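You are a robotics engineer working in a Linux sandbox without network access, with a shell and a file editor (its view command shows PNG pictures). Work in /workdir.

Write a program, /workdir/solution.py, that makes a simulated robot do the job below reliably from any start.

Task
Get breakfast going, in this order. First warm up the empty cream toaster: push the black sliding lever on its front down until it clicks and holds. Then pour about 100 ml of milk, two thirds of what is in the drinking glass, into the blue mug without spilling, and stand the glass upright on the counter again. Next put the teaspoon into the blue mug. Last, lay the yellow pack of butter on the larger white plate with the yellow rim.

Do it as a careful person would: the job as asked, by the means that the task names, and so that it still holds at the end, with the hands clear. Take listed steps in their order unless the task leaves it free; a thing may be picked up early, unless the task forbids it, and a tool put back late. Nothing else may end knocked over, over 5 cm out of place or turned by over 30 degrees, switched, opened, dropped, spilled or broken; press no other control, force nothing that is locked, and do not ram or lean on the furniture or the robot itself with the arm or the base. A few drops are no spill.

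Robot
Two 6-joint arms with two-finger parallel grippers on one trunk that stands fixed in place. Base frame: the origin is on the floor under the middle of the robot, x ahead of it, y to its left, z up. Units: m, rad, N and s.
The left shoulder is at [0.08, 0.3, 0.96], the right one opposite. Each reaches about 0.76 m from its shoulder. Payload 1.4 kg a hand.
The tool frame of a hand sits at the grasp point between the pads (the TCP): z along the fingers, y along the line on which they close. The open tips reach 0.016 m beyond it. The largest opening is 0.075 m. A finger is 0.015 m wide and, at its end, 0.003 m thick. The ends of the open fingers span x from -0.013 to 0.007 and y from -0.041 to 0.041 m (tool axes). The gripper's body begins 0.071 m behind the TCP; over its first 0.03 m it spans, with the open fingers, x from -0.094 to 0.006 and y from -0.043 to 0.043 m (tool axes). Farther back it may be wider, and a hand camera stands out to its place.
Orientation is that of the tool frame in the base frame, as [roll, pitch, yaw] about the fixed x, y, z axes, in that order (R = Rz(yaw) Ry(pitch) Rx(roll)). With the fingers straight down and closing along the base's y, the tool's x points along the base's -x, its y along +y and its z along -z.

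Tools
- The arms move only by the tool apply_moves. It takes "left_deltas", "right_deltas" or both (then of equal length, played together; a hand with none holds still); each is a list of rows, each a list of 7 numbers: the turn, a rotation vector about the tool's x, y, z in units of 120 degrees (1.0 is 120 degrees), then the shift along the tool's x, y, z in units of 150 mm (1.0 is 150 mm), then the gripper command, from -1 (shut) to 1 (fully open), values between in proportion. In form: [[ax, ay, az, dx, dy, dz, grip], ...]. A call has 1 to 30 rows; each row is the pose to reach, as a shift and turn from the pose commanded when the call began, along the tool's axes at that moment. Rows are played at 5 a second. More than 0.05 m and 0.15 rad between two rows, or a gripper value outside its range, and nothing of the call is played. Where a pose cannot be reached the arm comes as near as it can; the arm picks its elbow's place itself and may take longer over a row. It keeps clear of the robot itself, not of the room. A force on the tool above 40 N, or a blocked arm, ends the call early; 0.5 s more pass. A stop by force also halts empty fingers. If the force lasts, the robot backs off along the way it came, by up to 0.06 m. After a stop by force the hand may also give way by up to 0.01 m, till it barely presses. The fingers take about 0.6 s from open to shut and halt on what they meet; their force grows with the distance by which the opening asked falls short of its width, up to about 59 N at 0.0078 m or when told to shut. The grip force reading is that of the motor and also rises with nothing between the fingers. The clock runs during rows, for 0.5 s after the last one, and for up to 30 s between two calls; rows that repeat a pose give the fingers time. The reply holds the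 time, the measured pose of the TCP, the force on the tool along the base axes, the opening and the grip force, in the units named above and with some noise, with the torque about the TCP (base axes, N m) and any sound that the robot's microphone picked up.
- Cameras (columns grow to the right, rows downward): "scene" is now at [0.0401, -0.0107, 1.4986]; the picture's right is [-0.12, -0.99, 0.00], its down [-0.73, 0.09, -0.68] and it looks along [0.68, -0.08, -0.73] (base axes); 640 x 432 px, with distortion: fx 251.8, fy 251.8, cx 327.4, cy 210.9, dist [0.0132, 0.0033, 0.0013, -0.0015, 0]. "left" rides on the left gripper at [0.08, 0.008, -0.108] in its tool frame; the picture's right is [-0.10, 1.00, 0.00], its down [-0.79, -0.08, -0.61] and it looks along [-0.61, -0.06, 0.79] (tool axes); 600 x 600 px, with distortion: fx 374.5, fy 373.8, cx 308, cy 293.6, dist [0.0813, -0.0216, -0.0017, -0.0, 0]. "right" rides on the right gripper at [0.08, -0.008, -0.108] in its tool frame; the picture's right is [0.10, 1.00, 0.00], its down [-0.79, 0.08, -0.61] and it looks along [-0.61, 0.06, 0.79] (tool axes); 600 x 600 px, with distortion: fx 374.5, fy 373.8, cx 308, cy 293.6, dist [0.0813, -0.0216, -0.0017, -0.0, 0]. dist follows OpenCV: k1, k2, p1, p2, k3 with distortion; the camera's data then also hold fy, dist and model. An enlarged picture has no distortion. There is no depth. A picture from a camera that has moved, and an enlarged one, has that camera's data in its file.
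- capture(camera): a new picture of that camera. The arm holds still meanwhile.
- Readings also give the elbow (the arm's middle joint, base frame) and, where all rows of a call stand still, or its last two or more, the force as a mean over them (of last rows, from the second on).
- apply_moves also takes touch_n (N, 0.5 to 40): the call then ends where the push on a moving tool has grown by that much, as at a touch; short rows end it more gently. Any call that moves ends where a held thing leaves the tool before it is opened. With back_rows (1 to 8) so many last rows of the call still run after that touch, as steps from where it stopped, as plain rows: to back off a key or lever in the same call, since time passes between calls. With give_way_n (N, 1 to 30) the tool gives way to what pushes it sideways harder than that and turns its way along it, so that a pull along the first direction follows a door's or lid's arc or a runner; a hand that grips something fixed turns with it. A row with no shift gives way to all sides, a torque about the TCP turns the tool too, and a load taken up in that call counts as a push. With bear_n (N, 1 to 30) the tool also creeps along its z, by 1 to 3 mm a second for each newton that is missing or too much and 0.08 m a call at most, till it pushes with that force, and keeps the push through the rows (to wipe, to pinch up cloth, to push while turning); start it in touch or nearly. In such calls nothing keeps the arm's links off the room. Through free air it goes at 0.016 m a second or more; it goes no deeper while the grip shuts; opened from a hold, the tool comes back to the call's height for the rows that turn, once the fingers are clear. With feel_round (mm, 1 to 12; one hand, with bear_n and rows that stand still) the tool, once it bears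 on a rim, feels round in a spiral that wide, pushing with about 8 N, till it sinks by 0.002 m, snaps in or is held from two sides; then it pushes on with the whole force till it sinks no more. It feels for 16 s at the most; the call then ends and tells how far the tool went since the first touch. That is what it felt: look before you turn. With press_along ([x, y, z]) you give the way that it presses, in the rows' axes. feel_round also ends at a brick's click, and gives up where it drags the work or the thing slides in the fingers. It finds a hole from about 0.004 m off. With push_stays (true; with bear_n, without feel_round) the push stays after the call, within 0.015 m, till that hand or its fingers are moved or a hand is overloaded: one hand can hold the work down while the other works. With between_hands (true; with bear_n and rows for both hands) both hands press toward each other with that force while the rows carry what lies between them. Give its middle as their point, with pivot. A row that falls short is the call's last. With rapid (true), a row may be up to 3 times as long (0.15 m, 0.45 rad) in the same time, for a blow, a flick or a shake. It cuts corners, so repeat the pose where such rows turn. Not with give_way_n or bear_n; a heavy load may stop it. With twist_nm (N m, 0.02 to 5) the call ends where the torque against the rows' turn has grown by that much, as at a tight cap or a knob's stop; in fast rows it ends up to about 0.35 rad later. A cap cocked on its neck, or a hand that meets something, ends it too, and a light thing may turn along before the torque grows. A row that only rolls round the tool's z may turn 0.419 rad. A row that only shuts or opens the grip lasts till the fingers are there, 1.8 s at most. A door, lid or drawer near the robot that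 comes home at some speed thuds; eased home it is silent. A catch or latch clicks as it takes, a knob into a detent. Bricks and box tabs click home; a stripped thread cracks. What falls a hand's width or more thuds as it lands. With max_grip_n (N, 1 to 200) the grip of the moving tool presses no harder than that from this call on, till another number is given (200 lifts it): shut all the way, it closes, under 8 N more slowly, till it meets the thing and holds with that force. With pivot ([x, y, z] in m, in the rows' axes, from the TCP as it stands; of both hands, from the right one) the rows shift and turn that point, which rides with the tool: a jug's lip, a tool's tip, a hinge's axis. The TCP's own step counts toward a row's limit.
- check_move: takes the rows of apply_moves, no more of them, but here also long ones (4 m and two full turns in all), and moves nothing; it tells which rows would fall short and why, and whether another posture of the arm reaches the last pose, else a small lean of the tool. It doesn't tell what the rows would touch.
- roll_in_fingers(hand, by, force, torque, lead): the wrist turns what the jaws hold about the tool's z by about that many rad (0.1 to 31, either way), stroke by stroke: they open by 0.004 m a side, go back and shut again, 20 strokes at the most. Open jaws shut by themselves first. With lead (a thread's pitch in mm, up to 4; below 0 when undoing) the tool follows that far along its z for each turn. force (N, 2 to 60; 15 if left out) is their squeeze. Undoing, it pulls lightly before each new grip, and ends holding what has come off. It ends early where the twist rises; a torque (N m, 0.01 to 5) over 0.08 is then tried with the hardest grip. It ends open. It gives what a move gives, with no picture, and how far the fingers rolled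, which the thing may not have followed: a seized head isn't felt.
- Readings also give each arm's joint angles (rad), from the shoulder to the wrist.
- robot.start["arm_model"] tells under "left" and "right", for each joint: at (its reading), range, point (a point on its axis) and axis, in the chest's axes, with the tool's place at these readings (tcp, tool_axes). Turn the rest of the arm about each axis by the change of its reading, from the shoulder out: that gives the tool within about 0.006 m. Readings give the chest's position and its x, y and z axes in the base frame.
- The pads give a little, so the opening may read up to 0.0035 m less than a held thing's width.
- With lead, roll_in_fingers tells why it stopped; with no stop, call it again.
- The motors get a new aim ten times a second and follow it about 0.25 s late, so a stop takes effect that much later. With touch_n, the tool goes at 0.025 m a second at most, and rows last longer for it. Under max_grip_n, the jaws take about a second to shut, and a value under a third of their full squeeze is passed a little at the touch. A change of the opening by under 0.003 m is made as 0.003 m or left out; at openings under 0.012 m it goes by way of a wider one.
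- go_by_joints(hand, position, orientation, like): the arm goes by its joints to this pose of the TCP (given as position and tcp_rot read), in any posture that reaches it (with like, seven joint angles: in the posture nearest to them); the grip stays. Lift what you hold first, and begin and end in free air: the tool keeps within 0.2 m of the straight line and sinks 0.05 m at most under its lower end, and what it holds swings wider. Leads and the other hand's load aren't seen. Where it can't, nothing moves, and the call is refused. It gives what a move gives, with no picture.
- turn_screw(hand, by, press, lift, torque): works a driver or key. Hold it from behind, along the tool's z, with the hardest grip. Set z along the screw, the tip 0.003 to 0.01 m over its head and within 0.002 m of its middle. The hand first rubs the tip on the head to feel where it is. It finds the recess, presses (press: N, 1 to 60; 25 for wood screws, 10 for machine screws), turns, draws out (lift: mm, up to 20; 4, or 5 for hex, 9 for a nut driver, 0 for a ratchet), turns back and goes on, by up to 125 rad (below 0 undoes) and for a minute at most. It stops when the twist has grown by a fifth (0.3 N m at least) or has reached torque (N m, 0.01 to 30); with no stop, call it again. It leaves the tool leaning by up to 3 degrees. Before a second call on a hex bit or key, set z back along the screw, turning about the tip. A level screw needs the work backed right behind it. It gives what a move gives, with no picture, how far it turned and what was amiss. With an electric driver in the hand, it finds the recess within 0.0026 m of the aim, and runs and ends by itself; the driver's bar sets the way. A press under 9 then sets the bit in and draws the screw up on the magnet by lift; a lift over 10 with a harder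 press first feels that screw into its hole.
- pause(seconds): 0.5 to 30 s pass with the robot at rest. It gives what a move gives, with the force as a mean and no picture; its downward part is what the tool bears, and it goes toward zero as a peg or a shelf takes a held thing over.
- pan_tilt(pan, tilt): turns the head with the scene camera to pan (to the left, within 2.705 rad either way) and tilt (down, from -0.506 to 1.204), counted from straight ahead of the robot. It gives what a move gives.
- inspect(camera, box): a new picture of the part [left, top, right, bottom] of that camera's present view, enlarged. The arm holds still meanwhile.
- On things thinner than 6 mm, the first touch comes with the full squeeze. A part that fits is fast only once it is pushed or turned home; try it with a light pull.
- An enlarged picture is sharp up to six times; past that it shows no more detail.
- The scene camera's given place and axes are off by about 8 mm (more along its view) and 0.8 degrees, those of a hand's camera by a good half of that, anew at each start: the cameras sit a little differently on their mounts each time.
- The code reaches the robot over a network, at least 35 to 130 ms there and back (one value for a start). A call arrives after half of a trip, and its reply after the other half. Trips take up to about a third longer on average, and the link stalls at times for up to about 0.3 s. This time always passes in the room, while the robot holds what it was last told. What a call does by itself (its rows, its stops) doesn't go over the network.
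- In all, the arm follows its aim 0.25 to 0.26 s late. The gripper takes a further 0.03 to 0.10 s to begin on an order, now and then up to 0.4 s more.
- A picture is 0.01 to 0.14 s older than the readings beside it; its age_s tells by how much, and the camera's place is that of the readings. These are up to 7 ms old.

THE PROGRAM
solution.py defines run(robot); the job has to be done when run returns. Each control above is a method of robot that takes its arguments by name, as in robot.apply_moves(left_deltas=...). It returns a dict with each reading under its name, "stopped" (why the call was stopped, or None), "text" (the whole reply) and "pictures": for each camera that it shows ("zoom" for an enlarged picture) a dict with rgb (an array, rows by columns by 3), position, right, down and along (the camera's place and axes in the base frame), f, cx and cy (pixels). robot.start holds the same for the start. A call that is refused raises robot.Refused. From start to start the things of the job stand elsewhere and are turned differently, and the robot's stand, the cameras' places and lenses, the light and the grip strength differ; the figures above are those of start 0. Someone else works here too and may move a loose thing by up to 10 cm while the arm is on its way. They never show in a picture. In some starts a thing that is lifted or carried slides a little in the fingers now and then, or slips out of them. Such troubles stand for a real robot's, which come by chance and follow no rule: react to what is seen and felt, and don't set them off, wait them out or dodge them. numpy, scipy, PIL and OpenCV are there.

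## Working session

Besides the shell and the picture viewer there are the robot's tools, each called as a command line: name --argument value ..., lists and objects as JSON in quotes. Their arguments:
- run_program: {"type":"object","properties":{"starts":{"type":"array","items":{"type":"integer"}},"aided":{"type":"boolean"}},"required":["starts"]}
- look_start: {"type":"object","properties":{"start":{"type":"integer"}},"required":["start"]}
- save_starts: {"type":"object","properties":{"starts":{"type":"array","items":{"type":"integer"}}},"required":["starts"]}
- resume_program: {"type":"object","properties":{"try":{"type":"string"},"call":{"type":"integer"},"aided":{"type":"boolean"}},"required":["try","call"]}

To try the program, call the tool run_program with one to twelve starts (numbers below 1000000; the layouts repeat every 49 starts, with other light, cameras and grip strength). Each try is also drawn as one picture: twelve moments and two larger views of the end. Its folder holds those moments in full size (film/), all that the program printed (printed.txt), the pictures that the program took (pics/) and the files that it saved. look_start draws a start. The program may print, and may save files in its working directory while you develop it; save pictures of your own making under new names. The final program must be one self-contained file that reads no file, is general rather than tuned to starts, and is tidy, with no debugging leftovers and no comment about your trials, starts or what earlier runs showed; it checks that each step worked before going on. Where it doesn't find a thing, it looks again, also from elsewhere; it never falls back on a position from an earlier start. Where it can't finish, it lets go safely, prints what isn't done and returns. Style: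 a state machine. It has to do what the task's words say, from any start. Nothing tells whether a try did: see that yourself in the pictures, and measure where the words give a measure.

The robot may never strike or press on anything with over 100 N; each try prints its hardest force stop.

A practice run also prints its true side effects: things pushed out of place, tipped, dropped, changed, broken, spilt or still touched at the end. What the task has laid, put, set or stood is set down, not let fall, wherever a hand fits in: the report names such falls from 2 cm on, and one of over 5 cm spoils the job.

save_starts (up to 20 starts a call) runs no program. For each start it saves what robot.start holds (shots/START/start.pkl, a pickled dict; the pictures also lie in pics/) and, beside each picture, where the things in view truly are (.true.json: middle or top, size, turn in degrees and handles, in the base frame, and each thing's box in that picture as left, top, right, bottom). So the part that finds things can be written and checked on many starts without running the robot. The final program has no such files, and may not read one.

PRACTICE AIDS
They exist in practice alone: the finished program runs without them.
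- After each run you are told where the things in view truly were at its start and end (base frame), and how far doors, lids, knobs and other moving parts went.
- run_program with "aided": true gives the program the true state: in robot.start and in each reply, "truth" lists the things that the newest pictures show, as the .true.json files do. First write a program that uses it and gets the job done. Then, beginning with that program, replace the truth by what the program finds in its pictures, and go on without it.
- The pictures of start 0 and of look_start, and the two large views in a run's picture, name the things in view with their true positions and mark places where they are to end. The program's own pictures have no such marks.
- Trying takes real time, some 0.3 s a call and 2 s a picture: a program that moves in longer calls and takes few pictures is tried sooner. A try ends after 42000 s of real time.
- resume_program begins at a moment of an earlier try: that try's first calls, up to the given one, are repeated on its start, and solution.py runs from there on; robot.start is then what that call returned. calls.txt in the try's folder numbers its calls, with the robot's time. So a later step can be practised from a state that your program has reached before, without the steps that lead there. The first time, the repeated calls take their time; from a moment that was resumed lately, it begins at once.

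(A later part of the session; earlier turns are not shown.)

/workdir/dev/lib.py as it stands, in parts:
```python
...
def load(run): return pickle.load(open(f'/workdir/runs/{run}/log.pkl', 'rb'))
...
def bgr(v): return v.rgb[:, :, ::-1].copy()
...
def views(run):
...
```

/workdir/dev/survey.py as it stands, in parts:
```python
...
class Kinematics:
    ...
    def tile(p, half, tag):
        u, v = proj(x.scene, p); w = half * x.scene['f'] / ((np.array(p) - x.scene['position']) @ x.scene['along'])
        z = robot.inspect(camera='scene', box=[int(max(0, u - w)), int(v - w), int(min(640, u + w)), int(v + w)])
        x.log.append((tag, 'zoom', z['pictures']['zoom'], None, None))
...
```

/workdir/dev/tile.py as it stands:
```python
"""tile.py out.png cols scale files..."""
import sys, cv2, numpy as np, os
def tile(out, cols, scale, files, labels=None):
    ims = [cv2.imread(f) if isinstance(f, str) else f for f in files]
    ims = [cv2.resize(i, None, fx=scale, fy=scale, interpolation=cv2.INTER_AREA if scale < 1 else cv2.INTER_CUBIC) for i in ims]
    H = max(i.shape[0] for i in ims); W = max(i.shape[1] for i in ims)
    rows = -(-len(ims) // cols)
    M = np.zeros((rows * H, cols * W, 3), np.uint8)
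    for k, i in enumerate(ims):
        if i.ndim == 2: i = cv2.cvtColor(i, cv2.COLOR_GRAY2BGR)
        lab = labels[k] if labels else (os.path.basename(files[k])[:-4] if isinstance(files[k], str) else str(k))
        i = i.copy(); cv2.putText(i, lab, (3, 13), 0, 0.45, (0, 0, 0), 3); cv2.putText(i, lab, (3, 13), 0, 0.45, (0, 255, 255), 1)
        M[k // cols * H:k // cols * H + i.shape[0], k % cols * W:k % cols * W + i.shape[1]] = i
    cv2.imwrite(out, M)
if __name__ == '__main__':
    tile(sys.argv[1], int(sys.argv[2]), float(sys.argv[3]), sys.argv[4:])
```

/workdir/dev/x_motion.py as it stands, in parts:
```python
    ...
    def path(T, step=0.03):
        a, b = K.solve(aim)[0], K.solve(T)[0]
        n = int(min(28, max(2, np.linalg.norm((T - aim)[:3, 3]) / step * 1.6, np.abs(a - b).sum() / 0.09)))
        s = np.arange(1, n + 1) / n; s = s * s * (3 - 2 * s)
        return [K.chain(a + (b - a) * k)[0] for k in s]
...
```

run_program --starts '[1,2,4,5,6,7,51,10]' --aided true

```text
start 1: the program ran to its end; ended at 358 s after 198 calls; force stops 0; side effects: none; picture: runs/012_start1/film.png
truly, at the start (base frame, m): toaster lever middle [0.761, 0.198, 1.016], slid to -0.0 (shut 0.0, open 0.076); drinking glass middle [0.551, -0.245, 0.945], turned 123.0 degrees; enamel mug middle [0.552, -0.449, 0.93], turned -116.0 degrees; breakfast counter top [0.77, -1.25, 0.89], turned -90.0 degrees; teaspoon middle [0.509, 0.184, 0.897], turned 38.0 degrees; butter pack middle [0.506, 0.334, 0.91], turned 30.0 degrees; plate middle [0.58, -0.02, 0.899], turned 0.0 degrees; kettle switch middle [0.707, -0.163, 0.928], turned to 0.0 degrees (shut 0.0, open 14.0); tea drawer middle [0.681, -0.435, 0.724], slid to 0.0 (shut 0.0, open 0.359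); enamel mug middle [0.543, -0.624, 0.93], turned 160.0 degrees; toaster browning dial middle [0.655, 0.157, 0.928], turned to 100.0 degrees (shut 0.0, open 250.0); coffee jug middle [0.742, -0.497, 0.996], turned 176.0 degrees; kettle middle [0.807, -0.163, 1.004], turned -104.0 degrees; kettle base middle [0.814, -0.133, 0.901], turned -104.0 degrees
truly, at the end (base frame, m): toaster lever middle [0.761, 0.198, 1.016], slid to -0.0 (shut 0.0, open 0.076); drinking glass middle [0.553, -0.246, 0.945], turned 116.0 degrees; enamel mug middle [0.552, -0.449, 0.93], turned -116.0 degrees; teaspoon middle [0.539, -0.429, 0.953], turned -19.0 degrees; butter pack middle [0.579, -0.02, 0.914], turned -30.0 degrees; plate middle [0.58, -0.02, 0.899], turned 0.0 degrees; enamel mug middle [0.543, -0.624, 0.93], turned 160.0 degrees; coffee machine switch middle [0.681, -0.551, 0.908], turned to -7.0 degrees (shut -7.0, open 7.0)
truly, parts that move: toaster lever slides from 0 (shut) to 76 (open) mm: -0 at the start, -0 to 76 on the way, -0 at the end; kettle switch turns from 0 (shut) to 14 (open) degrees: 0 at the start, 0 to 0 on the way, 0 at the end; tea drawer slides from 0 (shut) to 359 (open) mm: 0 at the start, 0 to 0 on the way, 0 at the end; toaster browning dial turns from 0 (shut) to 250 (open) degrees: 100 at the start, 100 to 100 on the way, 100 at the end; toaster cancel button slides from 0 (shut) to 2 (open) mm: -0 at the start, -0 to -0 on the way, -0 at the end; cutlery drawer slides from 0 (shut) to 359 (open) mm: 0 at the start, 0 to 0 on the way, 0 at the end; kettle lid turns from 0 (shut) to 82 (open) degrees: -0 at the start, -0 to -0 on the way, -0 at the end; coffee machine switch turns from -7 (shut) to 7 (open) degrees: -7 at the start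, -7 to -7 on the way, -7 at the end
empty 0.0 -0/5 11/5 22/6 35/8 51/9 77/7 78/11 79/13 g1/150ml/0.98 g1/150ml/0.98 g1/151ml/0.92 mug False 0 last [ 1. -2. -4.] 73.4/74.2 g12/65ml/0.89 g1/64ml/0.89 g0/64ml/0.86 mug False 0 last [-2. -0. -1.] 72.6/74.2 g1/62ml/0.93 g11/62ml/0.87   [80 heard: pop]
spoon 0.0049   [106 stopped: stopped in row 6 (left hand): the held thing left the tool; the commanded pose is now the measured one]
pass_spoon: the left arm was stopped: stopped in row 6 (left hand): the held thing left the tool; the commanded pose is now the measured one
spoon 0.0053 pass 0.0024 butter 0.0612

start 2: the program ran to its end; ended at 333 s after 204 calls; force stops 0; side effects: none; picture: runs/012_start2/film.png
truly, at the start (base frame, m): toaster lever middle [0.761, 0.198, 1.016], slid to -0.0 (shut 0.0, open 0.076); drinking glass middle [0.54, -0.2, 0.945], turned 0.0 degrees; enamel mug middle [0.494, -0.402, 0.93], turned -90.0 degrees; teaspoon middle [0.493, 0.191, 0.897], turned 128.0 degrees; butter pack middle [0.549, 0.338, 0.91], turned -52.0 degrees; plate middle [0.58, -0.02, 0.899], turned 0.0 degrees; toaster cancel button middle [0.653, 0.217, 0.928], slid to -0.0 (shut 0.0, open 0.002); toaster browning dial middle [0.655, 0.157, 0.928], turned to 100.0 degrees (shut 0.0, open 250.0); cutlery drawer middle [0.681, 0.108, 0.724], slid to 0.0 (shut 0.0, open 0.359); enamel mug middle [0.543, -0.624, 0.93], turned 160.0 degrees; toaster middle [0.792, 0.201, 0.985], turned -84.0 degrees; kettle switch middle [0.707, -0.163, 0.928], turned to 0.0 degrees (shut 0.0, open 14.0); tea drawer middle [0.681, -0.435, 0.724], slid to 0.0 (shut 0.0, open 0.359); coffee machine switch middle [0.681, -0.551, 0.908], turned to -7.0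 degrees (shut -7.0, open 7.0)
truly, at the end (base frame, m): toaster lever middle [0.761, 0.198, 1.016], slid to -0.0 (shut 0.0, open 0.076); drinking glass middle [0.539, -0.201, 0.945], turned 4.0 degrees; enamel mug middle [0.494, -0.402, 0.93], turned -90.0 degrees; teaspoon middle [0.48, -0.383, 0.948], turned -26.0 degrees; butter pack middle [0.581, -0.018, 0.914], turned -30.0 degrees; plate middle [0.58, -0.02, 0.899], turned 0.0 degrees; enamel mug middle [0.543, -0.624, 0.93], turned 160.0 degrees
truly, parts that move: toaster lever slides from 0 (shut) to 76 (open) mm: -0 at the start, -0 to 76 on the way, -0 at the end; toaster cancel button slides from 0 (shut) to 2 (open) mm: -0 at the start, -0 to -0 on the way, -0 at the end; toaster browning dial turns from 0 (shut) to 250 (open) degrees: 100 at the start, 100 to 100 on the way, 100 at the end; cutlery drawer slides from 0 (shut) to 359 (open) mm: 0 at the start, 0 to 0 on the way, 0 at the end; kettle switch turns from 0 (shut) to 14 (open) degrees: 0 at the start, 0 to 0 on the way, 0 at the end; tea drawer slides from 0 (shut) to 359 (open) mm: 0 at the start, 0 to 0 on the way, 0 at the end; coffee machine switch turns from -7 (shut) to 7 (open) degrees: -7 at the start, -7 to -7 on the way, -7 at the end; kettle lid turns from 0 (shut) to 82 (open) degrees: -0 at the start, -0 to -0 on the way, -0 at the end
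survey: the mug is not to be seen
empty 0.0 -1/5 12/6 25/6 35/7 51/8 76/8 78/11 78/11 g2/151ml/0.99 g0/151ml/1.00 g0/152ml/0.95 mug False 0 last [1. 1. 3.] 74.0/74.4 g1/54ml/0.90 g1/51ml/0.97 spoon 0.0048 pass 0.0025 butter 0.0612

start 4: the program ran to its end; ended at 290 s after 183 calls; force stops 0; side effects: none; picture: runs/012_start4/film.png
truly, at the start (base frame, m): toaster lever middle [0.761, 0.148, 1.016], slid to -0.0 (shut 0.0, open 0.076); drinking glass middle [0.492, -0.263, 0.945], turned 177.0 degrees; enamel mug middle [0.586, -0.38, 0.93], turned 75.0 degrees; teaspoon middle [0.509, 0.175, 0.897], turned 174.0 degrees; butter pack middle [0.538, 0.309, 0.91], turned -172.0 degrees; plate middle [0.58, -0.07, 0.899], turned 0.0 degrees; toaster browning dial middle [0.655, 0.107, 0.928], turned to 100.0 degrees (shut 0.0, open 250.0); cutlery drawer middle [0.681, 0.058, 0.724], slid to 0.0 (shut 0.0, open 0.359); kettle switch middle [0.707, -0.213, 0.928], turned to 0.0 degrees (shut 0.0, open 14.0); toaster middle [0.792, 0.151, 0.985], turned -84.0 degrees; tea drawer middle [0.681, -0.485, 0.724], slid to 0.0 (shut 0.0, open 0.359)
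truly, at the end (base frame, m): toaster lever middle [0.761, 0.148, 1.016], slid to -0.0 (shut 0.0, open 0.076); drinking glass middle [0.493, -0.262, 0.945], turned 178.0 degrees; enamel mug middle [0.586, -0.38, 0.93], turned 75.0 degrees; breakfast counter top [0.77, -1.3, 0.89], turned -90.0 degrees; butter pack middle [0.538, 0.309, 0.91], turned -172.0 degrees; plate middle [0.58, -0.07, 0.899], turned 0.0 degrees; enamel mug middle [0.543, -0.674, 0.93], turned 160.0 degrees
truly, parts that move: toaster lever slides from 0 (shut) to 76 (open) mm: -0 at the start, -0 to 76 on the way, -0 at the end; toaster browning dial turns from 0 (shut) to 250 (open) degrees: 100 at the start, 100 to 100 on the way, 100 at the end; cutlery drawer slides from 0 (shut) to 359 (open) mm: 0 at the start, 0 to 0 on the way, 0 at the end; kettle switch turns from 0 (shut) to 14 (open) degrees: 0 at the start, 0 to 0 on the way, 0 at the end; tea drawer slides from 0 (shut) to 359 (open) mm: 0 at the start, 0 to 0 on the way, 0 at the end; toaster cancel button slides from 0 (shut) to 2 (open) mm: -0 at the start, -0 to -0 on the way, -0 at the end; kettle lid turns from 0 (shut) to 82 (open) degrees: -0 at the start, -0 to -0 on the way, -0 at the end; coffee machine switch turns from -7 (shut) to 7 (open) degrees: -7 at the start, -7 to -7 on the way, -7 at the end
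empty 0.0 -1/6 5/6 20/6 37/9 51/9 76/7 77/12 78/13 g1/151ml/1.00 g1/150ml/0.97 g1/150ml/0.99 mug True 0 last [-0.  3. -1.] 73.9/74.5 g2/55ml/0.97 g1/54ml/0.92   [89 heard: pop]
spoon 0.0051 pass 0.0025 take_butter: the butter is no longer where it was
take_butter: the butter is no longer where it was
take_butter: the butter is no longer where it was
take_butter: the butter is no longer where it was
take_butter: the butter is no longer where it was
take_butter: the butter is no longer where it was
Not done: lay the butter on the plate

start 5: the program ran to its end; ended at 294 s after 165 calls; force stops 0; side effects: none; picture: runs/012_start5/film.png
truly, at the start (base frame, m): toaster lever middle [0.761, 0.198, 1.016], slid to -0.0 (shut 0.0, open 0.076); drinking glass middle [0.559, -0.257, 0.945], turned 13.0 degrees; enamel mug middle [0.551, -0.38, 0.93], turned -164.0 degrees; teaspoon middle [0.555, 0.239, 0.897], turned 74.0 degrees; butter pack middle [0.488, 0.367, 0.91], turned -177.0 degrees; plate middle [0.58, -0.02, 0.899], turned 0.0 degrees; kettle switch middle [0.707, -0.163, 0.928], turned to 0.0 degrees (shut 0.0, open 14.0); tea drawer middle [0.681, -0.435, 0.724], slid to 0.0 (shut 0.0, open 0.359); enamel mug middle [0.543, -0.624, 0.93], turned 160.0 degrees; coffee machine switch middle [0.681, -0.551, 0.908], turned to -7.0 degrees (shut -7.0, open 7.0); toaster browning dial middle [0.655, 0.157, 0.928], turned to 100.0 degrees (shut 0.0, open 250.0); coffee jug middle [0.742, -0.497, 0.996], turned 176.0 degrees; kettle middle [0.807, -0.163, 1.004], turned -104.0 degrees
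truly, at the end (base frame, m): toaster lever middle [0.761, 0.198, 1.016], slid to -0.0 (shut 0.0, open 0.076); drinking glass middle [0.557, -0.257, 0.945], turned 10.0 degrees; enamel mug middle [0.551, -0.38, 0.93], turned -164.0 degrees; teaspoon middle [0.547, -0.377, 0.954], turned -14.0 degrees; butter pack middle [0.579, -0.025, 0.914], turned 150.0 degrees; plate middle [0.58, -0.02, 0.899], turned 0.0 degrees; enamel mug middle [0.543, -0.624, 0.93], turned 160.0 degrees
truly, parts that move: toaster lever slides from 0 (shut) to 76 (open) mm: -0 at the start, -0 to 75.9 on the way, -0 at the end; kettle switch turns from 0 (shut) to 14 (open) degrees: 0 at the start, 0 to 0 on the way, 0 at the end; tea drawer slides from 0 (shut) to 359 (open) mm: 0 at the start, 0 to 0 on the way, 0 at the end; coffee machine switch turns from -7 (shut) to 7 (open) degrees: -7 at the start, -7 to -7 on the way, -7 at the end; toaster browning dial turns from 0 (shut) to 250 (open) degrees: 100 at the start, 100 to 100 on the way, 100 at the end; toaster cancel button slides from 0 (shut) to 2 (open) mm: -0 at the start, -0 to -0 on the way, -0 at the end; cutlery drawer slides from 0 (shut) to 359 (open) mm: 0 at the start, 0 to 0 on the way, 0 at the end; kettle lid turns from 0 (shut) to 82 (open) degrees: -0 at the start, -0 to -0 on the way, -0 at the end
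empty 0.0 -0/4 10/5 22/6 32/7 46/9 77/4 79/10 80/11 g2/151ml/0.98 g0/151ml/1.00 g1/152ml/0.98 mug False 0 last [-2.  1. -5.] 72.9/74.4 g3/67ml/0.90 g0/67ml/0.90 g1/68ml/0.89 mug False 0 last [-1. -0. -1.] 73.3/74.4 g1/60ml/0.91 g0/56ml/0.89   [80 heard: pop]
spoon 0.0051 pass 0.0026 butter 0.0611

start 6: the program ran to its end; ended at 231 s after 149 calls; force stops 0; side effects: none; picture: runs/012_start6/film.png
truly, at the start (base frame, m): toaster lever middle [0.761, 0.198, 1.016], slid to -0.0 (shut 0.0, open 0.076); drinking glass middle [0.559, -0.278, 0.945], turned -121.0 degrees; enamel mug middle [0.565, -0.402, 0.93], turned -88.0 degrees; breakfast counter top [0.77, -1.25, 0.89], turned -90.0 degrees; teaspoon middle [0.527, 0.208, 0.897], turned 175.0 degrees; butter pack middle [0.575, 0.31, 0.91], turned -76.0 degrees; plate middle [0.58, -0.02, 0.899], turned 0.0 degrees; toaster browning dial middle [0.655, 0.157, 0.928], turned to 100.0 degrees (shut 0.0, open 250.0); kettle switch middle [0.707, -0.163, 0.928], turned to 0.0 degrees (shut 0.0, open 14.0); tea drawer middle [0.681, -0.435, 0.724], slid to 0.0 (shut 0.0, open 0.359); enamel mug middle [0.543, -0.624, 0.93], turned 160.0 degrees; cutlery drawer middle [0.681, 0.108, 0.724], slid to 0.0 (shut 0.0, open 0.359); toaster middle [0.792, 0.201, 0.985], turned -84.0 degrees; coffee jug middle [0.742, -0.497, 0.996], turned 176.0 degrees; kettle middle [0.807, -0.163, 1.004], turned -104.0 degrees; kettle base middle [0.814, -0.133, 0.901], turned -104.0 degrees
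truly, at the end (base frame, m): toaster lever middle [0.761, 0.198, 1.016], slid to -0.0 (shut 0.0, open 0.076); drinking glass middle [0.56, -0.277, 0.945], turned -119.0 degrees; enamel mug middle [0.565, -0.402, 0.93], turned -88.0 degrees; teaspoon middle [0.543, -0.382, 0.954], turned -15.0 degrees; butter pack middle [0.575, 0.31, 0.91], turned -76.0 degrees; plate middle [0.58, -0.02, 0.899], turned 0.0 degrees; enamel mug middle [0.543, -0.624, 0.93], turned 160.0 degrees; coffee machine switch middle [0.681, -0.551, 0.908], turned to -7.0 degrees (shut -7.0, open 7.0)
truly, parts that move: toaster lever slides from 0 (shut) to 76 (open) mm: -0 at the start, -0 to 76 on the way, -0 at the end; toaster browning dial turns from 0 (shut) to 250 (open) degrees: 100 at the start, 100 to 100 on the way, 100 at the end; kettle switch turns from 0 (shut) to 14 (open) degrees: 0 at the start, 0 to 0 on the way, 0 at the end; tea drawer slides from 0 (shut) to 359 (open) mm: 0 at the start, 0 to 0 on the way, 0 at the end; cutlery drawer slides from 0 (shut) to 359 (open) mm: 0 at the start, 0 to 0 on the way, 0 at the end; toaster cancel button slides from 0 (shut) to 2 (open) mm: -0 at the start, -0 to -0 on the way, -0 at the end; kettle lid turns from 0 (shut) to 82 (open) degrees: -0 at the start, -0 to -0 on the way, -0 at the end; coffee machine switch turns from -7 (shut) to 7 (open) degrees: -7 at the start, -7 to -7 on the way, -7 at the end
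empty 0.0 -1/4 11/6 22/5 37/5 52/9 76/10 78/11 79/14 g1/152ml/1.00 g0/151ml/1.00 g1/151ml/0.96 mug False 0 last [-1. -1. -3.] 73.7/74.4 g4/62ml/0.97 g1/62ml/0.93   [84 heard: pop]
spoon 0.0053 pass 0.0026 take_butter: the left arm has no free way
take_butter: the left arm has no free way
take_butter: the left arm has no free way
take_butter: the left arm has no free way
take_butter: the left arm has no free way
take_butter: the left arm has no free way
Not done: lay the butter on the plate

start 7: the program ran to its end; ended at 421 s after 242 calls; force stops 0; side effects: none; picture: runs/012_start7/film.png
truly, at the start (base frame, m): toaster lever middle [0.811, 0.148, 1.016], slid to -0.0 (shut 0.0, open 0.076); drinking glass middle [0.551, -0.257, 0.945], turned 114.0 degrees; enamel mug middle [0.68, -0.337, 0.93], turned -69.0 degrees; teaspoon middle [0.562, 0.102, 0.897], turned -15.0 degrees; butter pack middle [0.561, 0.298, 0.91], turned -142.0 degrees; plate middle [0.63, -0.07, 0.899], turned 0.0 degrees; toaster browning dial middle [0.705, 0.107, 0.928], turned to 100.0 degrees (shut 0.0, open 250.0); kettle switch middle [0.757, -0.213, 0.928], turned to 0.0 degrees (shut 0.0, open 14.0); tea drawer middle [0.731, -0.485, 0.724], slid to 0.0 (shut 0.0, open 0.359); enamel mug middle [0.593, -0.674, 0.93], turned 160.0 degrees; cutlery drawer middle [0.731, 0.058, 0.724], slid to 0.0 (shut 0.0, open 0.359)
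truly, at the end (base frame, m): toaster lever middle [0.811, 0.148, 1.016], slid to -0.0 (shut 0.0, open 0.076); drinking glass middle [0.553, -0.256, 0.945], turned 114.0 degrees; enamel mug middle [0.68, -0.337, 0.93], turned -69.0 degrees; teaspoon middle [0.567, 0.099, 0.897], turned -17.0 degrees; butter pack middle [0.561, 0.298, 0.91], turned -142.0 degrees; plate middle [0.63, -0.07, 0.899], turned 0.0 degrees; enamel mug middle [0.593, -0.674, 0.93], turned 160.0 degrees
truly, parts that move: toaster lever slides from 0 (shut) to 76 (open) mm: -0 at the start, -0 to 75.8 on the way, -0 at the end; toaster browning dial turns from 0 (shut) to 250 (open) degrees: 100 at the start, 100 to 100 on the way, 100 at the end; kettle switch turns from 0 (shut) to 14 (open) degrees: 0 at the start, 0 to 0 on the way, 0 at the end; tea drawer slides from 0 (shut) to 359 (open) mm: 0 at the start, 0 to 0 on the way, 0 at the end; cutlery drawer slides from 0 (shut) to 359 (open) mm: 0 at the start, 0 to 0 on the way, 0 at the end; toaster cancel button slides from 0 (shut) to 2 (open) mm: -0 at the start, -0 to -0 on the way, -0 at the end; kettle lid turns from 0 (shut) to 82 (open) degrees: -0 at the start, -0 to -0 on the way, -0 at the end; coffee machine switch turns from -7 (shut) to 7 (open) degrees: -7 at the start, -7 to -7 on the way, -7 at the end
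empty 0.0 -0/4 1/3 7/4 17/4 26/8 36/8 47/10 59/11 84/13 84/13 85/14 g1/151ml/1.00 g0/151ml/0.99 g0/151ml/1.00 mug True 1 last [-1.  0. -3.] 73.1/74.4 g1/60ml/0.90 g0/60ml/0.92   [82 heard: pop]
spoon 0.005 pass_spoon: the hands cannot meet
spoon 0.005 pass_spoon: the hands cannot meet
spoon 0.005 pass_spoon: the hands cannot meet
spoon 0.0053 pass_spoon: the hands cannot meet
spoon 0.0053 pass_spoon: the hands cannot meet
spoon 0.005 pass_spoon: the hands cannot meet
Not done: put the teaspoon into the mug
Not done: lay the butter on the plate

start 51: the program ran to its end; ended at 307 s after 186 calls; force stops 0; side effects: none; picture: runs/012_start51/film.png
truly, at the start (base frame, m): toaster lever middle [0.761, 0.198, 1.016], slid to -0.0 (shut 0.0, open 0.076); drinking glass middle [0.54, -0.2, 0.945], turned 0.0 degrees; enamel mug middle [0.494, -0.402, 0.93], turned -90.0 degrees; breakfast counter top [0.77, -1.25, 0.89], turned -90.0 degrees; teaspoon middle [0.493, 0.191, 0.897], turned 128.0 degrees; butter pack middle [0.549, 0.338, 0.91], turned -52.0 degrees; plate middle [0.58, -0.02, 0.899], turned 0.0 degrees; toaster browning dial middle [0.655, 0.157, 0.928], turned to 100.0 degrees (shut 0.0, open 250.0); cutlery drawer middle [0.681, 0.108, 0.724], slid to 0.0 (shut 0.0, open 0.359); enamel mug middle [0.543, -0.624, 0.93], turned 160.0 degrees; toaster middle [0.792, 0.201, 0.985], turned -84.0 degrees; kettle switch middle [0.707, -0.163, 0.928], turned to 0.0 degrees (shut 0.0, open 14.0); tea drawer middle [0.681, -0.435, 0.724], slid to 0.0 (shut 0.0, open 0.359)
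truly, at the end (base frame, m): toaster lever middle [0.761, 0.198, 1.016], slid to -0.0 (shut 0.0, open 0.076); drinking glass middle [0.539, -0.201, 0.945], turned 0.0 degrees; enamel mug middle [0.494, -0.402, 0.93], turned -90.0 degrees; breakfast counter top [0.77, -1.25, 0.89], turned -90.0 degrees; teaspoon middle [0.479, -0.386, 0.948], turned -18.0 degrees; butter pack middle [0.581, -0.02, 0.914], turned -30.0 degrees; plate middle [0.58, -0.02, 0.899], turned 0.0 degrees; enamel mug middle [0.543, -0.624, 0.93], turned 160.0 degrees
truly, parts that move: toaster lever slides from 0 (shut) to 76 (open) mm: -0 at the start, -0 to 76 on the way, -0 at the end; toaster browning dial turns from 0 (shut) to 250 (open) degrees: 100 at the start, 100 to 100 on the way, 100 at the end; cutlery drawer slides from 0 (shut) to 359 (open) mm: 0 at the start, 0 to 0 on the way, 0 at the end; kettle switch turns from 0 (shut) to 14 (open) degrees: 0 at the start, 0 to 0 on the way, 0 at the end; tea drawer slides from 0 (shut) to 359 (open) mm: 0 at the start, 0 to 0 on the way, 0 at the end; coffee machine switch turns from -7 (shut) to 7 (open) degrees: -7 at the start, -7 to -7 on the way, -7 at the end; kettle lid turns from 0 (shut) to 82 (open) degrees: -0 at the start, -0 to -0 on the way, -0 at the end; toaster cancel button slides from 0 (shut) to 2 (open) mm: -0 at the start, -0 to -0 on the way, -0 at the end
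empty 0.0 1/5 14/6 28/7 40/7 54/9 77/8 78/11 80/11 g2/150ml/1.00 g1/150ml/0.99 g1/151ml/0.92 mug False 0 last [ 2. -1. -1.] 73.5/74.4 g9/54ml/0.88 g10/57ml/0.89 spoon 0.0048 pass 0.0024 butter 0.0612

start 10: the program ran to its end; ended at 312 s after 180 calls; force stops 0; side effects: none; picture: runs/012_start10/film.png
truly, at the start (base frame, m): toaster lever middle [0.811, 0.148, 1.016], slid to -0.0 (shut 0.0, open 0.076); drinking glass middle [0.614, -0.334, 0.945], turned 25.0 degrees; enamel mug middle [0.595, -0.486, 0.93], turned -76.0 degrees; teaspoon middle [0.565, 0.15, 0.897], turned -165.0 degrees; butter pack middle [0.588, 0.304, 0.91], turned 14.0 degrees; plate middle [0.63, -0.07, 0.899], turned 0.0 degrees; toaster browning dial middle [0.705, 0.107, 0.928], turned to 100.0 degrees (shut 0.0, open 250.0); kettle switch middle [0.757, -0.213, 0.928], turned to 0.0 degrees (shut 0.0, open 14.0); tea drawer middle [0.731, -0.485, 0.724], slid to 0.0 (shut 0.0, open 0.359); enamel mug middle [0.593, -0.674, 0.93], turned 160.0 degrees; cutlery drawer middle [0.731, 0.058, 0.724], slid to 0.0 (shut 0.0, open 0.359)
truly, at the end (base frame, m): toaster lever middle [0.811, 0.148, 1.016], slid to -0.0 (shut 0.0, open 0.076); drinking glass middle [0.613, -0.335, 0.945], turned 32.0 degrees; enamel mug middle [0.595, -0.486, 0.93], turned -76.0 degrees; teaspoon middle [0.579, -0.47, 0.948], turned 1.0 degrees; butter pack middle [0.615, -0.062, 0.915], turned -39.0 degrees; plate middle [0.63, -0.07, 0.899], turned 0.0 degrees; enamel mug middle [0.593, -0.674, 0.93], turned 160.0 degrees
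truly, parts that move: toaster lever slides from 0 (shut) to 76 (open) mm: -0 at the start, -0 to 75.9 on the way, -0 at the end; toaster browning dial turns from 0 (shut) to 250 (open) degrees: 100 at the start, 100 to 100 on the way, 100 at the end; kettle switch turns from 0 (shut) to 14 (open) degrees: 0 at the start, 0 to 0 on the way, 0 at the end; tea drawer slides from 0 (shut) to 359 (open) mm: 0 at the start, 0 to 0 on the way, 0 at the end; cutlery drawer slides from 0 (shut) to 359 (open) mm: 0 at the start, 0 to 0 on the way, 0 at the end; toaster cancel button slides from 0 (shut) to 2 (open) mm: -0 at the start, -0 to -0 on the way, -0 at the end; kettle lid turns from 0 (shut) to 82 (open) degrees: -0 at the start, -0 to -0 on the way, -0 at the end; coffee machine switch turns from -7 (shut) to 7 (open) degrees: -7 at the start, -7 to -7 on the way, -7 at the end
empty 0.0 -2/6 -0/5 5/5 16/8 30/7 41/10 49/12 59/12 81/13 82/14 82/13 g0/151ml/0.99 g1/151ml/0.97 g2/152ml/0.93 mug False 0 last [-1. -1. -3.] 73.8/74.4 g12/72ml/0.95 g0/73ml/0.96 g0/73ml/0.95 mug False 0 last [-2. -0. -3.] 72.8/74.4 g0/59ml/0.96 g0/56ml/0.87   [89 heard: pop]
spoon 0.005 pass 0.0006 butter 0.0611
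```

```bash
cd /workdir
cat > dev/ls.py <<'E'
from lib import *
L=views(sys.argv[1]); o=[]
for i,e in enumerate(L):
    k=e['cam'][0]+':'+e['by']+('!' if e['located'] is False else '')
    if o and o[-1][1]==k: continue
    o.append((i,k))
print(' '.join('%d=%s'%x for x in o),len(L))
E
cd dev; for s in 4 2 10; do python3 ls.py $s; done
```

```text
0=z:survey 4=z:<genexpr> 5=z:toaster_is_on 6=l:ready 7=l:press_lever 9=z:toaster_is_on 10=z:glance 11=r:ready! 13=r:ready 14=z:glance 15=r:approach 18=r:hold 19=r:weigh_glass 21=z:glance 22=r:weigh_glass! 23=z:glance 24=r:pour_milk 26=z:pour_milk 27=r:weigh_glass 29=r:set_down 31=z:glance 34=l:approach 37=l:hold 38=l:take_spoon 39=l:pass_spoon 40=z:pass_spoon 41=r:pass_spoon 43=z:pass_spoon 44=l:pass_spoon 45=r:pass_spoon 47=l:pass_spoon 48=z:pass_spoon 49=z:glance 50=r:put_spoon 51=z:put_spoon 52=r:put_spoon 53=z:put_spoon 54=r:put_spoon 55=z:glance 58=l:approach 60=z:glance 62=l:approach 64=z:glance 66=l:approach 68=z:glance 70=l:approach 72=z:glance 74=l:approach 76=z:glance 78=l:approach 80=z:glance 82
0=z:survey 4=z:<genexpr> 18=r:seek 24=z:survey 28=z:<genexpr> 30=z:toaster_is_on 31=l:ready 32=l:press_lever 34=z:toaster_is_on 35=z:glance 36=r:ready 37=z:glance 38=r:approach 40=r:approach! 41=r:hold! 42=r:weigh_glass! 43=r:weigh_glass 44=z:glance 45=r:weigh_glass 46=z:glance 47=r:pour_milk 49=z:pour_milk 50=r:weigh_glass 52=r:set_down 53=r:set_down! 54=z:glance 57=l:approach 60=l:hold 61=l:take_spoon 62=l:pass_spoon 63=z:pass_spoon 64=r:pass_spoon 66=z:pass_spoon 67=l:pass_spoon 68=r:pass_spoon 70=l:pass_spoon 71=z:pass_spoon 72=z:glance 73=r:put_spoon 74=z:put_spoon 75=r:put_spoon 76=z:put_spoon 77=r:put_spoon 78=z:glance 81=l:approach 84=l:hold 85=l:take_butter 86=z:glance 87=l:lay_butter 88=l:set_down! 90=z:glance 92
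0=z:survey 4=z:<genexpr> 5=z:toaster_is_on 6=l:ready 7=l:press_lever 8=l:press_lever! 9=z:toaster_is_on 10=z:glance 11=r:ready 12=z:glance 13=r:approach 16=r:hold 17=r:weigh_glass 19=z:glance 20=r:weigh_glass 21=z:glance 22=r:pour_milk 24=z:pour_milk 25=r:weigh_glass 27=z:glance 28=r:weigh_glass 29=z:glance 30=r:pour_milk 32=z:pour_milk 33=r:weigh_glass 35=r:set_down 37=z:glance 40=l:approach 43=l:hold 44=l:take_spoon 45=l:pass_spoon 46=z:pass_spoon 47=r:pass_spoon 48=r:pass_spoon! 49=z:pass_spoon 50=l:pass_spoon! 51=r:pass_spoon! 53=l:pass_spoon 54=z:pass_spoon 55=z:glance 56=r:put_spoon 57=z:put_spoon 58=r:put_spoon 59=z:put_spoon 60=r:put_spoon 61=z:glance 64=l:approach 67=l:hold 68=l:take_butter 69=z:glance 70=l:lay_butter 71=l:set_down! 73=z:glance 75
```

```bash
cd /workdir && for d in runs/010_start0 runs/011_start0 runs/012_start*; do echo $d $(stat -c %y $d/solution.py | cut -c6-19) $(stat -c %y $d/log.pkl | cut -c6-19) $(ls $d/pics | wc -l); done; du -sh runs; df -h /workdir | tail -1; cat > dev/mix.py <<'E'
"""mix.py cols scale start:idx,idx ... -> /tmp/a.png"""
from lib import *
ims=[];names=[]
for a in sys.argv[3:]:
    s,idx=a.split(':'); L=views(s)
    for i in eval('['+idx+']'):
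        e=L[i]; ims.append(bgr(e['view']) if e['cam']=='zoom' else bgr(e['view'])[:470][::-1,::-1].copy()); names.append('%s:%d %s %s'%(s[-8:],i,e['by'],'LOST' if e['located'] is False else ''))
tile('/tmp/a.png',int(sys.argv[1]),float(sys.argv[2]),ims,names)
E
python3 dev/mix.py 5 0.5 4:57,58,59,11,12 2:2,4,26,28,29 10:20,25,26,33,35 10:46,48,49,50,54
```

```text
runs/010_start0 12-31 20:09:11 12-31 20:14:54 88
runs/011_start0 12-31 20:24:42 12-31 20:44:04 142
runs/012_start1 12-31 20:46:08 12-31 22:09:56 178
runs/012_start10 12-31 20:46:37 12-31 21:51:26 158
runs/012_start2 12-31 20:46:10 12-31 21:49:35 192
runs/012_start4 12-31 20:46:10 12-31 21:47:19 172
runs/012_start5 12-31 20:46:34 12-31 21:27:12 158
runs/012_start51 12-31 20:46:37 12-31 21:51:39 174
runs/012_start6 12-31 20:46:10 12-31 21:33:32 144
runs/012_start7 12-31 20:46:38 12-31 21:49:43 180
1.6G	runs
/dev/vda        252G  3.4G   78G   5% /
```

View /tmp/a.png

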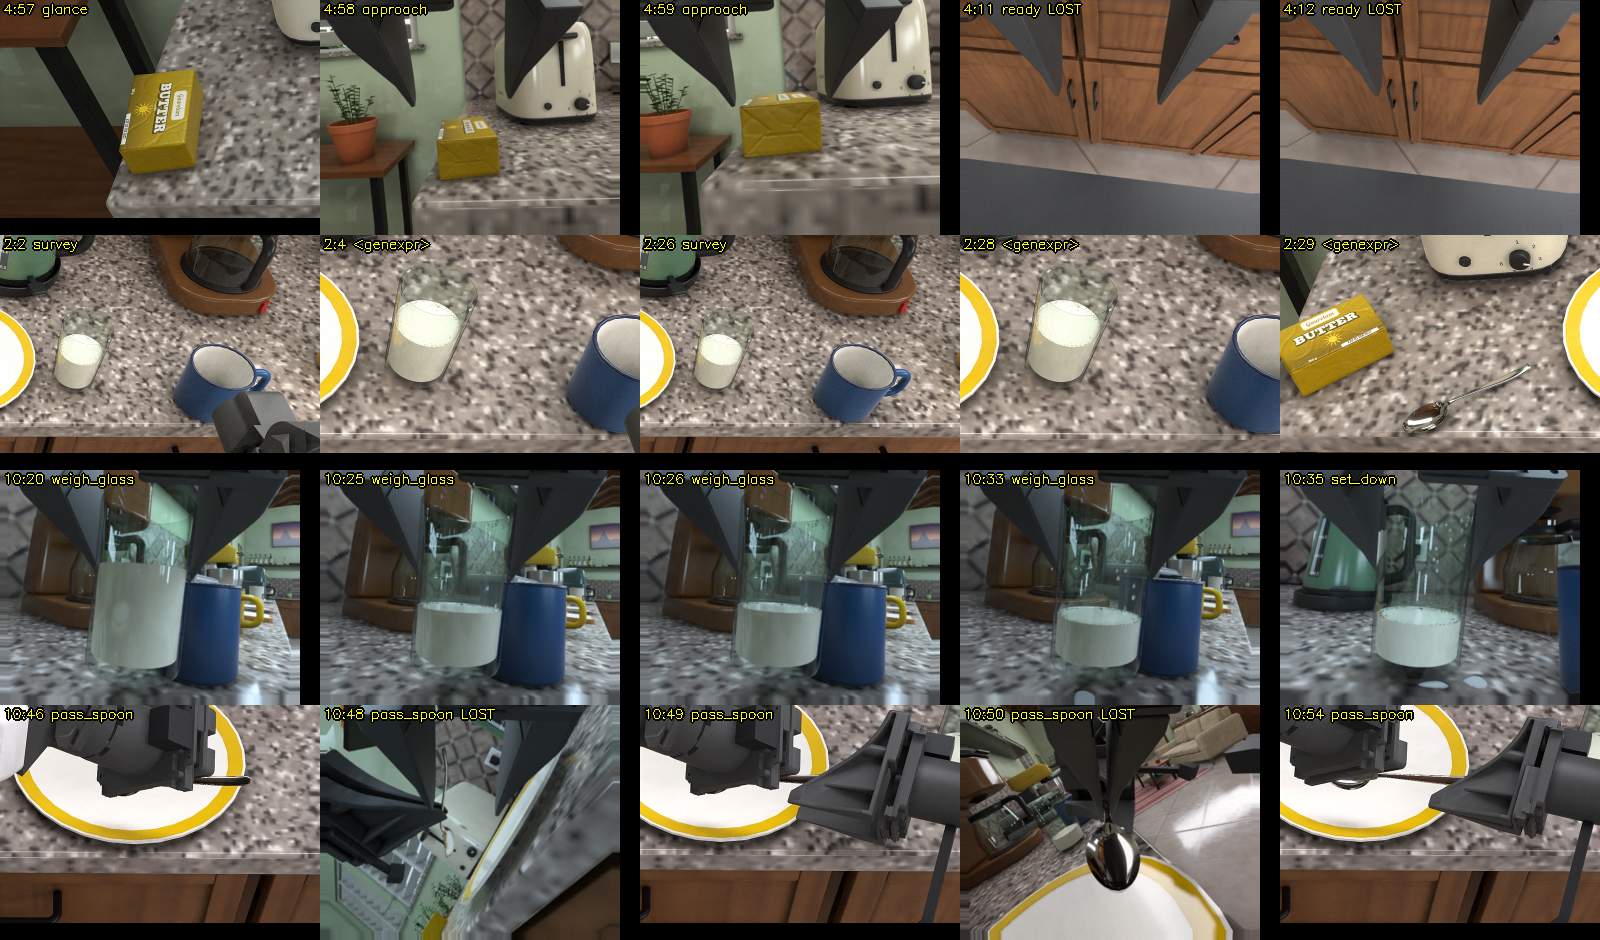

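```bash
cd /workdir && ls --time-style=+%H:%M:%S -l runs/011_start0/pics/*.png | awk '{print $6, substr($7,22,8)}' | tr '\n' ' '; echo; head -24 runs/012_start2/calls.txt | tr '\n' ';'; echo; head -6 runs/011_start0/calls.txt | tr '\n' ';'; echo; sed -n 30,46p runs/012_start4/calls.txt | tr '\n' ';'; python3 - <<'E'
import sys; sys.path.insert(0,'dev')
from lib import *
for s in (0,1,2,4,5,6,7,10):
    st=pickle.load(open(f'shots/{s}/start.pkl','rb')); print(s,st['left_position'],st['left_tcp_rot'],st['right_position'],st['right_tcp_rot'],st['right_joint angles'])
L=views('4')
for i in (11,12,13): print(L[i]['read'][:3].round(2).tolist())
E
```

```text
00:00:00 000_left 00:00:00 000_righ 00:00:00 000_scen 00:00:00 005_scen 00:00:00 006_zoom 00:00:00 007_zoom 00:00:00 008_zoom 00:00:00 009_zoom 00:00:00 010_zoom 00:00:00 011_zoom 00:00:00 015_left 00:00:00 019_left 00:00:00 021_left 00:00:00 038_zoom 00:00:00 039_zoom 00:00:00 043_righ 00:00:00 044_zoom 00:00:00 046_righ 00:00:00 049_righ 00:00:00 053_righ 00:00:00 055_righ 00:00:00 056_righ 00:00:00 059_righ 00:00:00 060_zoom 00:00:00 063_righ 00:00:00 064_zoom 00:00:00 067_righ 00:00:00 069_righ 00:00:00 070_zoom 00:00:00 075_righ 00:00:00 078_righ 00:00:00 080_righ 00:00:00 084_righ 00:00:00 089_zoom 00:00:00 090_zoom 00:00:00 091_zoom 00:00:00 098_left 00:00:00 100_left 00:00:00 104_left 00:00:00 107_left 00:00:00 109_left 00:00:00 115_left 00:00:00 116_zoom 00:00:00 119_righ 00:00:00 125_righ 00:00:00 129_zoom 00:00:00 130_left 00:00:00 133_righ 00:00:00 136_righ 00:00:00 137_left 00:00:00 138_zoom 00:00:00 141_zoom 00:00:00 143_righ 00:00:00 144_zoom 00:00:00 148_righ 00:00:00 149_zoom 00:00:00 152_righ 00:00:00 154_zoom 00:00:00 155_zoom 00:00:00 156_zoom 00:00:00 160_left 00:00:00 162_left 00:00:00 165_left 00:00:00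 169_left 00:00:00 171_left 00:00:00 172_zoom 00:00:00 176_left 00:00:00 178_left 00:00:00 181_left 00:00:00 187_zoom 00:00:00 188_zoom 
1 3.8 s apply_moves;2 5.4 s apply_moves;3 6.5 s pan_tilt;4 6.6 s capture;5 6.6 s inspect;6 6.7 s inspect;7 6.8 s inspect;8 6.9 s inspect;9 8.5 s inspect;10 8.6 s inspect;11 8.7 s inspect;12 8.8 s inspect;13 8.8 s inspect;14 8.9 s inspect;15 9.0 s inspect;16 9.1 s inspect;17 9.2 s inspect;18 9.3 s inspect;19 9.4 s inspect;20 9.5 s inspect;21 9.6 s inspect;22 9.7 s inspect;23 12.5 s apply_moves;24 12.6 s capture;
1 3.8 s apply_moves;2 7.6 s apply_moves;3 8.7 s pan_tilt;4 8.8 s capture;5 8.9 s inspect;6 9.0 s inspect;
30 41.6 s apply_moves;31 44.5 s apply_moves;32 46.5 s apply_moves;33 51.7 s apply_moves;34 51.8 s inspect;35 52.0 s inspect;36 54.0 s apply_moves;37 54.9 s apply_moves;38 55.0 s capture;39 56.3 s apply_moves;40 56.3 s capture;41 60.5 s apply_moves;42 60.6 s capture;43 61.1 s inspect;44 64.5 s apply_moves;45 64.5 s capture;46 67.3 s apply_moves;0 [0.399, 0.3032, 0.8863] [3.132, 0.007, 3.142] [0.3972, -0.2997, 0.8853] [-3.135, 0.003, -3.133] [0.005, 0.464, 0.0, 1.628, 1.045, 1.578, -0.005]
1 [0.307, 0.3023, 0.8853] [3.136, 0.005, -3.142] [0.397, -0.2973, 0.8844] [3.134, 0.0, -3.133] [0.005, 0.468, 0.0, 1.628, 1.045, 1.564, -0.003]
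2 [0.3972, 0.2976, 0.8853] [-3.134, 0.002, 3.131] [0.306, -0.3022, 0.8845] [-3.135, 0.002, -3.14] [-0.003, 0.138, 0.0, 2.066, 0.935, 1.578, -0.003]
4 [0.3968, 0.2999, 0.886] [3.133, 0.0, 3.131] [0.3064, -0.299, 0.8846] [3.137, 0.006, -3.136] [0.002, 0.138, 0.0, 2.065, 0.934, 1.566, -0.003]
5 [0.3062, 0.3004, 0.8845] [3.133, 0.002, 3.135] [0.3969, -0.3028, 0.8843] [-3.136, 0.0, -3.141] [-0.005, 0.468, 0.0, 1.628, 1.045, 1.576, -0.005]
6 [0.3975, 0.3004, 0.8887] [-3.133, 0.002, 3.142] [0.3967, -0.2975, 0.8869] [3.134, -0.002, -3.133] [0.005, 0.466, 0.0, 1.621, 1.056, 1.564, -0.005]
7 [0.3992, 0.3012, 0.8852] [-3.137, 0.009, -3.141] [0.3938, -0.2975, 0.8845] [3.136, -0.014, -3.133] [0.005, 0.468, 0.0, 1.63, 1.056, 1.566, -0.005]
10 [0.3935, 0.2987, 0.8918] [-3.138, -0.014, 3.133] [0.3981, -0.3028, 0.8845] [-3.135, 0.005, -3.142] [-0.005, 0.466, 0.0, 1.628, 1.042, 1.578, -0.003]
[[-1.0, 0.02, 0.01, 0.21], [0.02, 1.0, 0.0, -0.3], [-0.01, 0.0, -1.0, 0.9]]
[[-1.0, 0.02, 0.01, 0.21], [0.02, 1.0, 0.0, -0.3], [-0.01, 0.0, -1.0, 0.9]]
[[-0.92, -0.17, 0.35, 0.47], [-0.16, 0.98, 0.06, -0.09], [-0.35, 0.0, -0.94, 0.99]]
```

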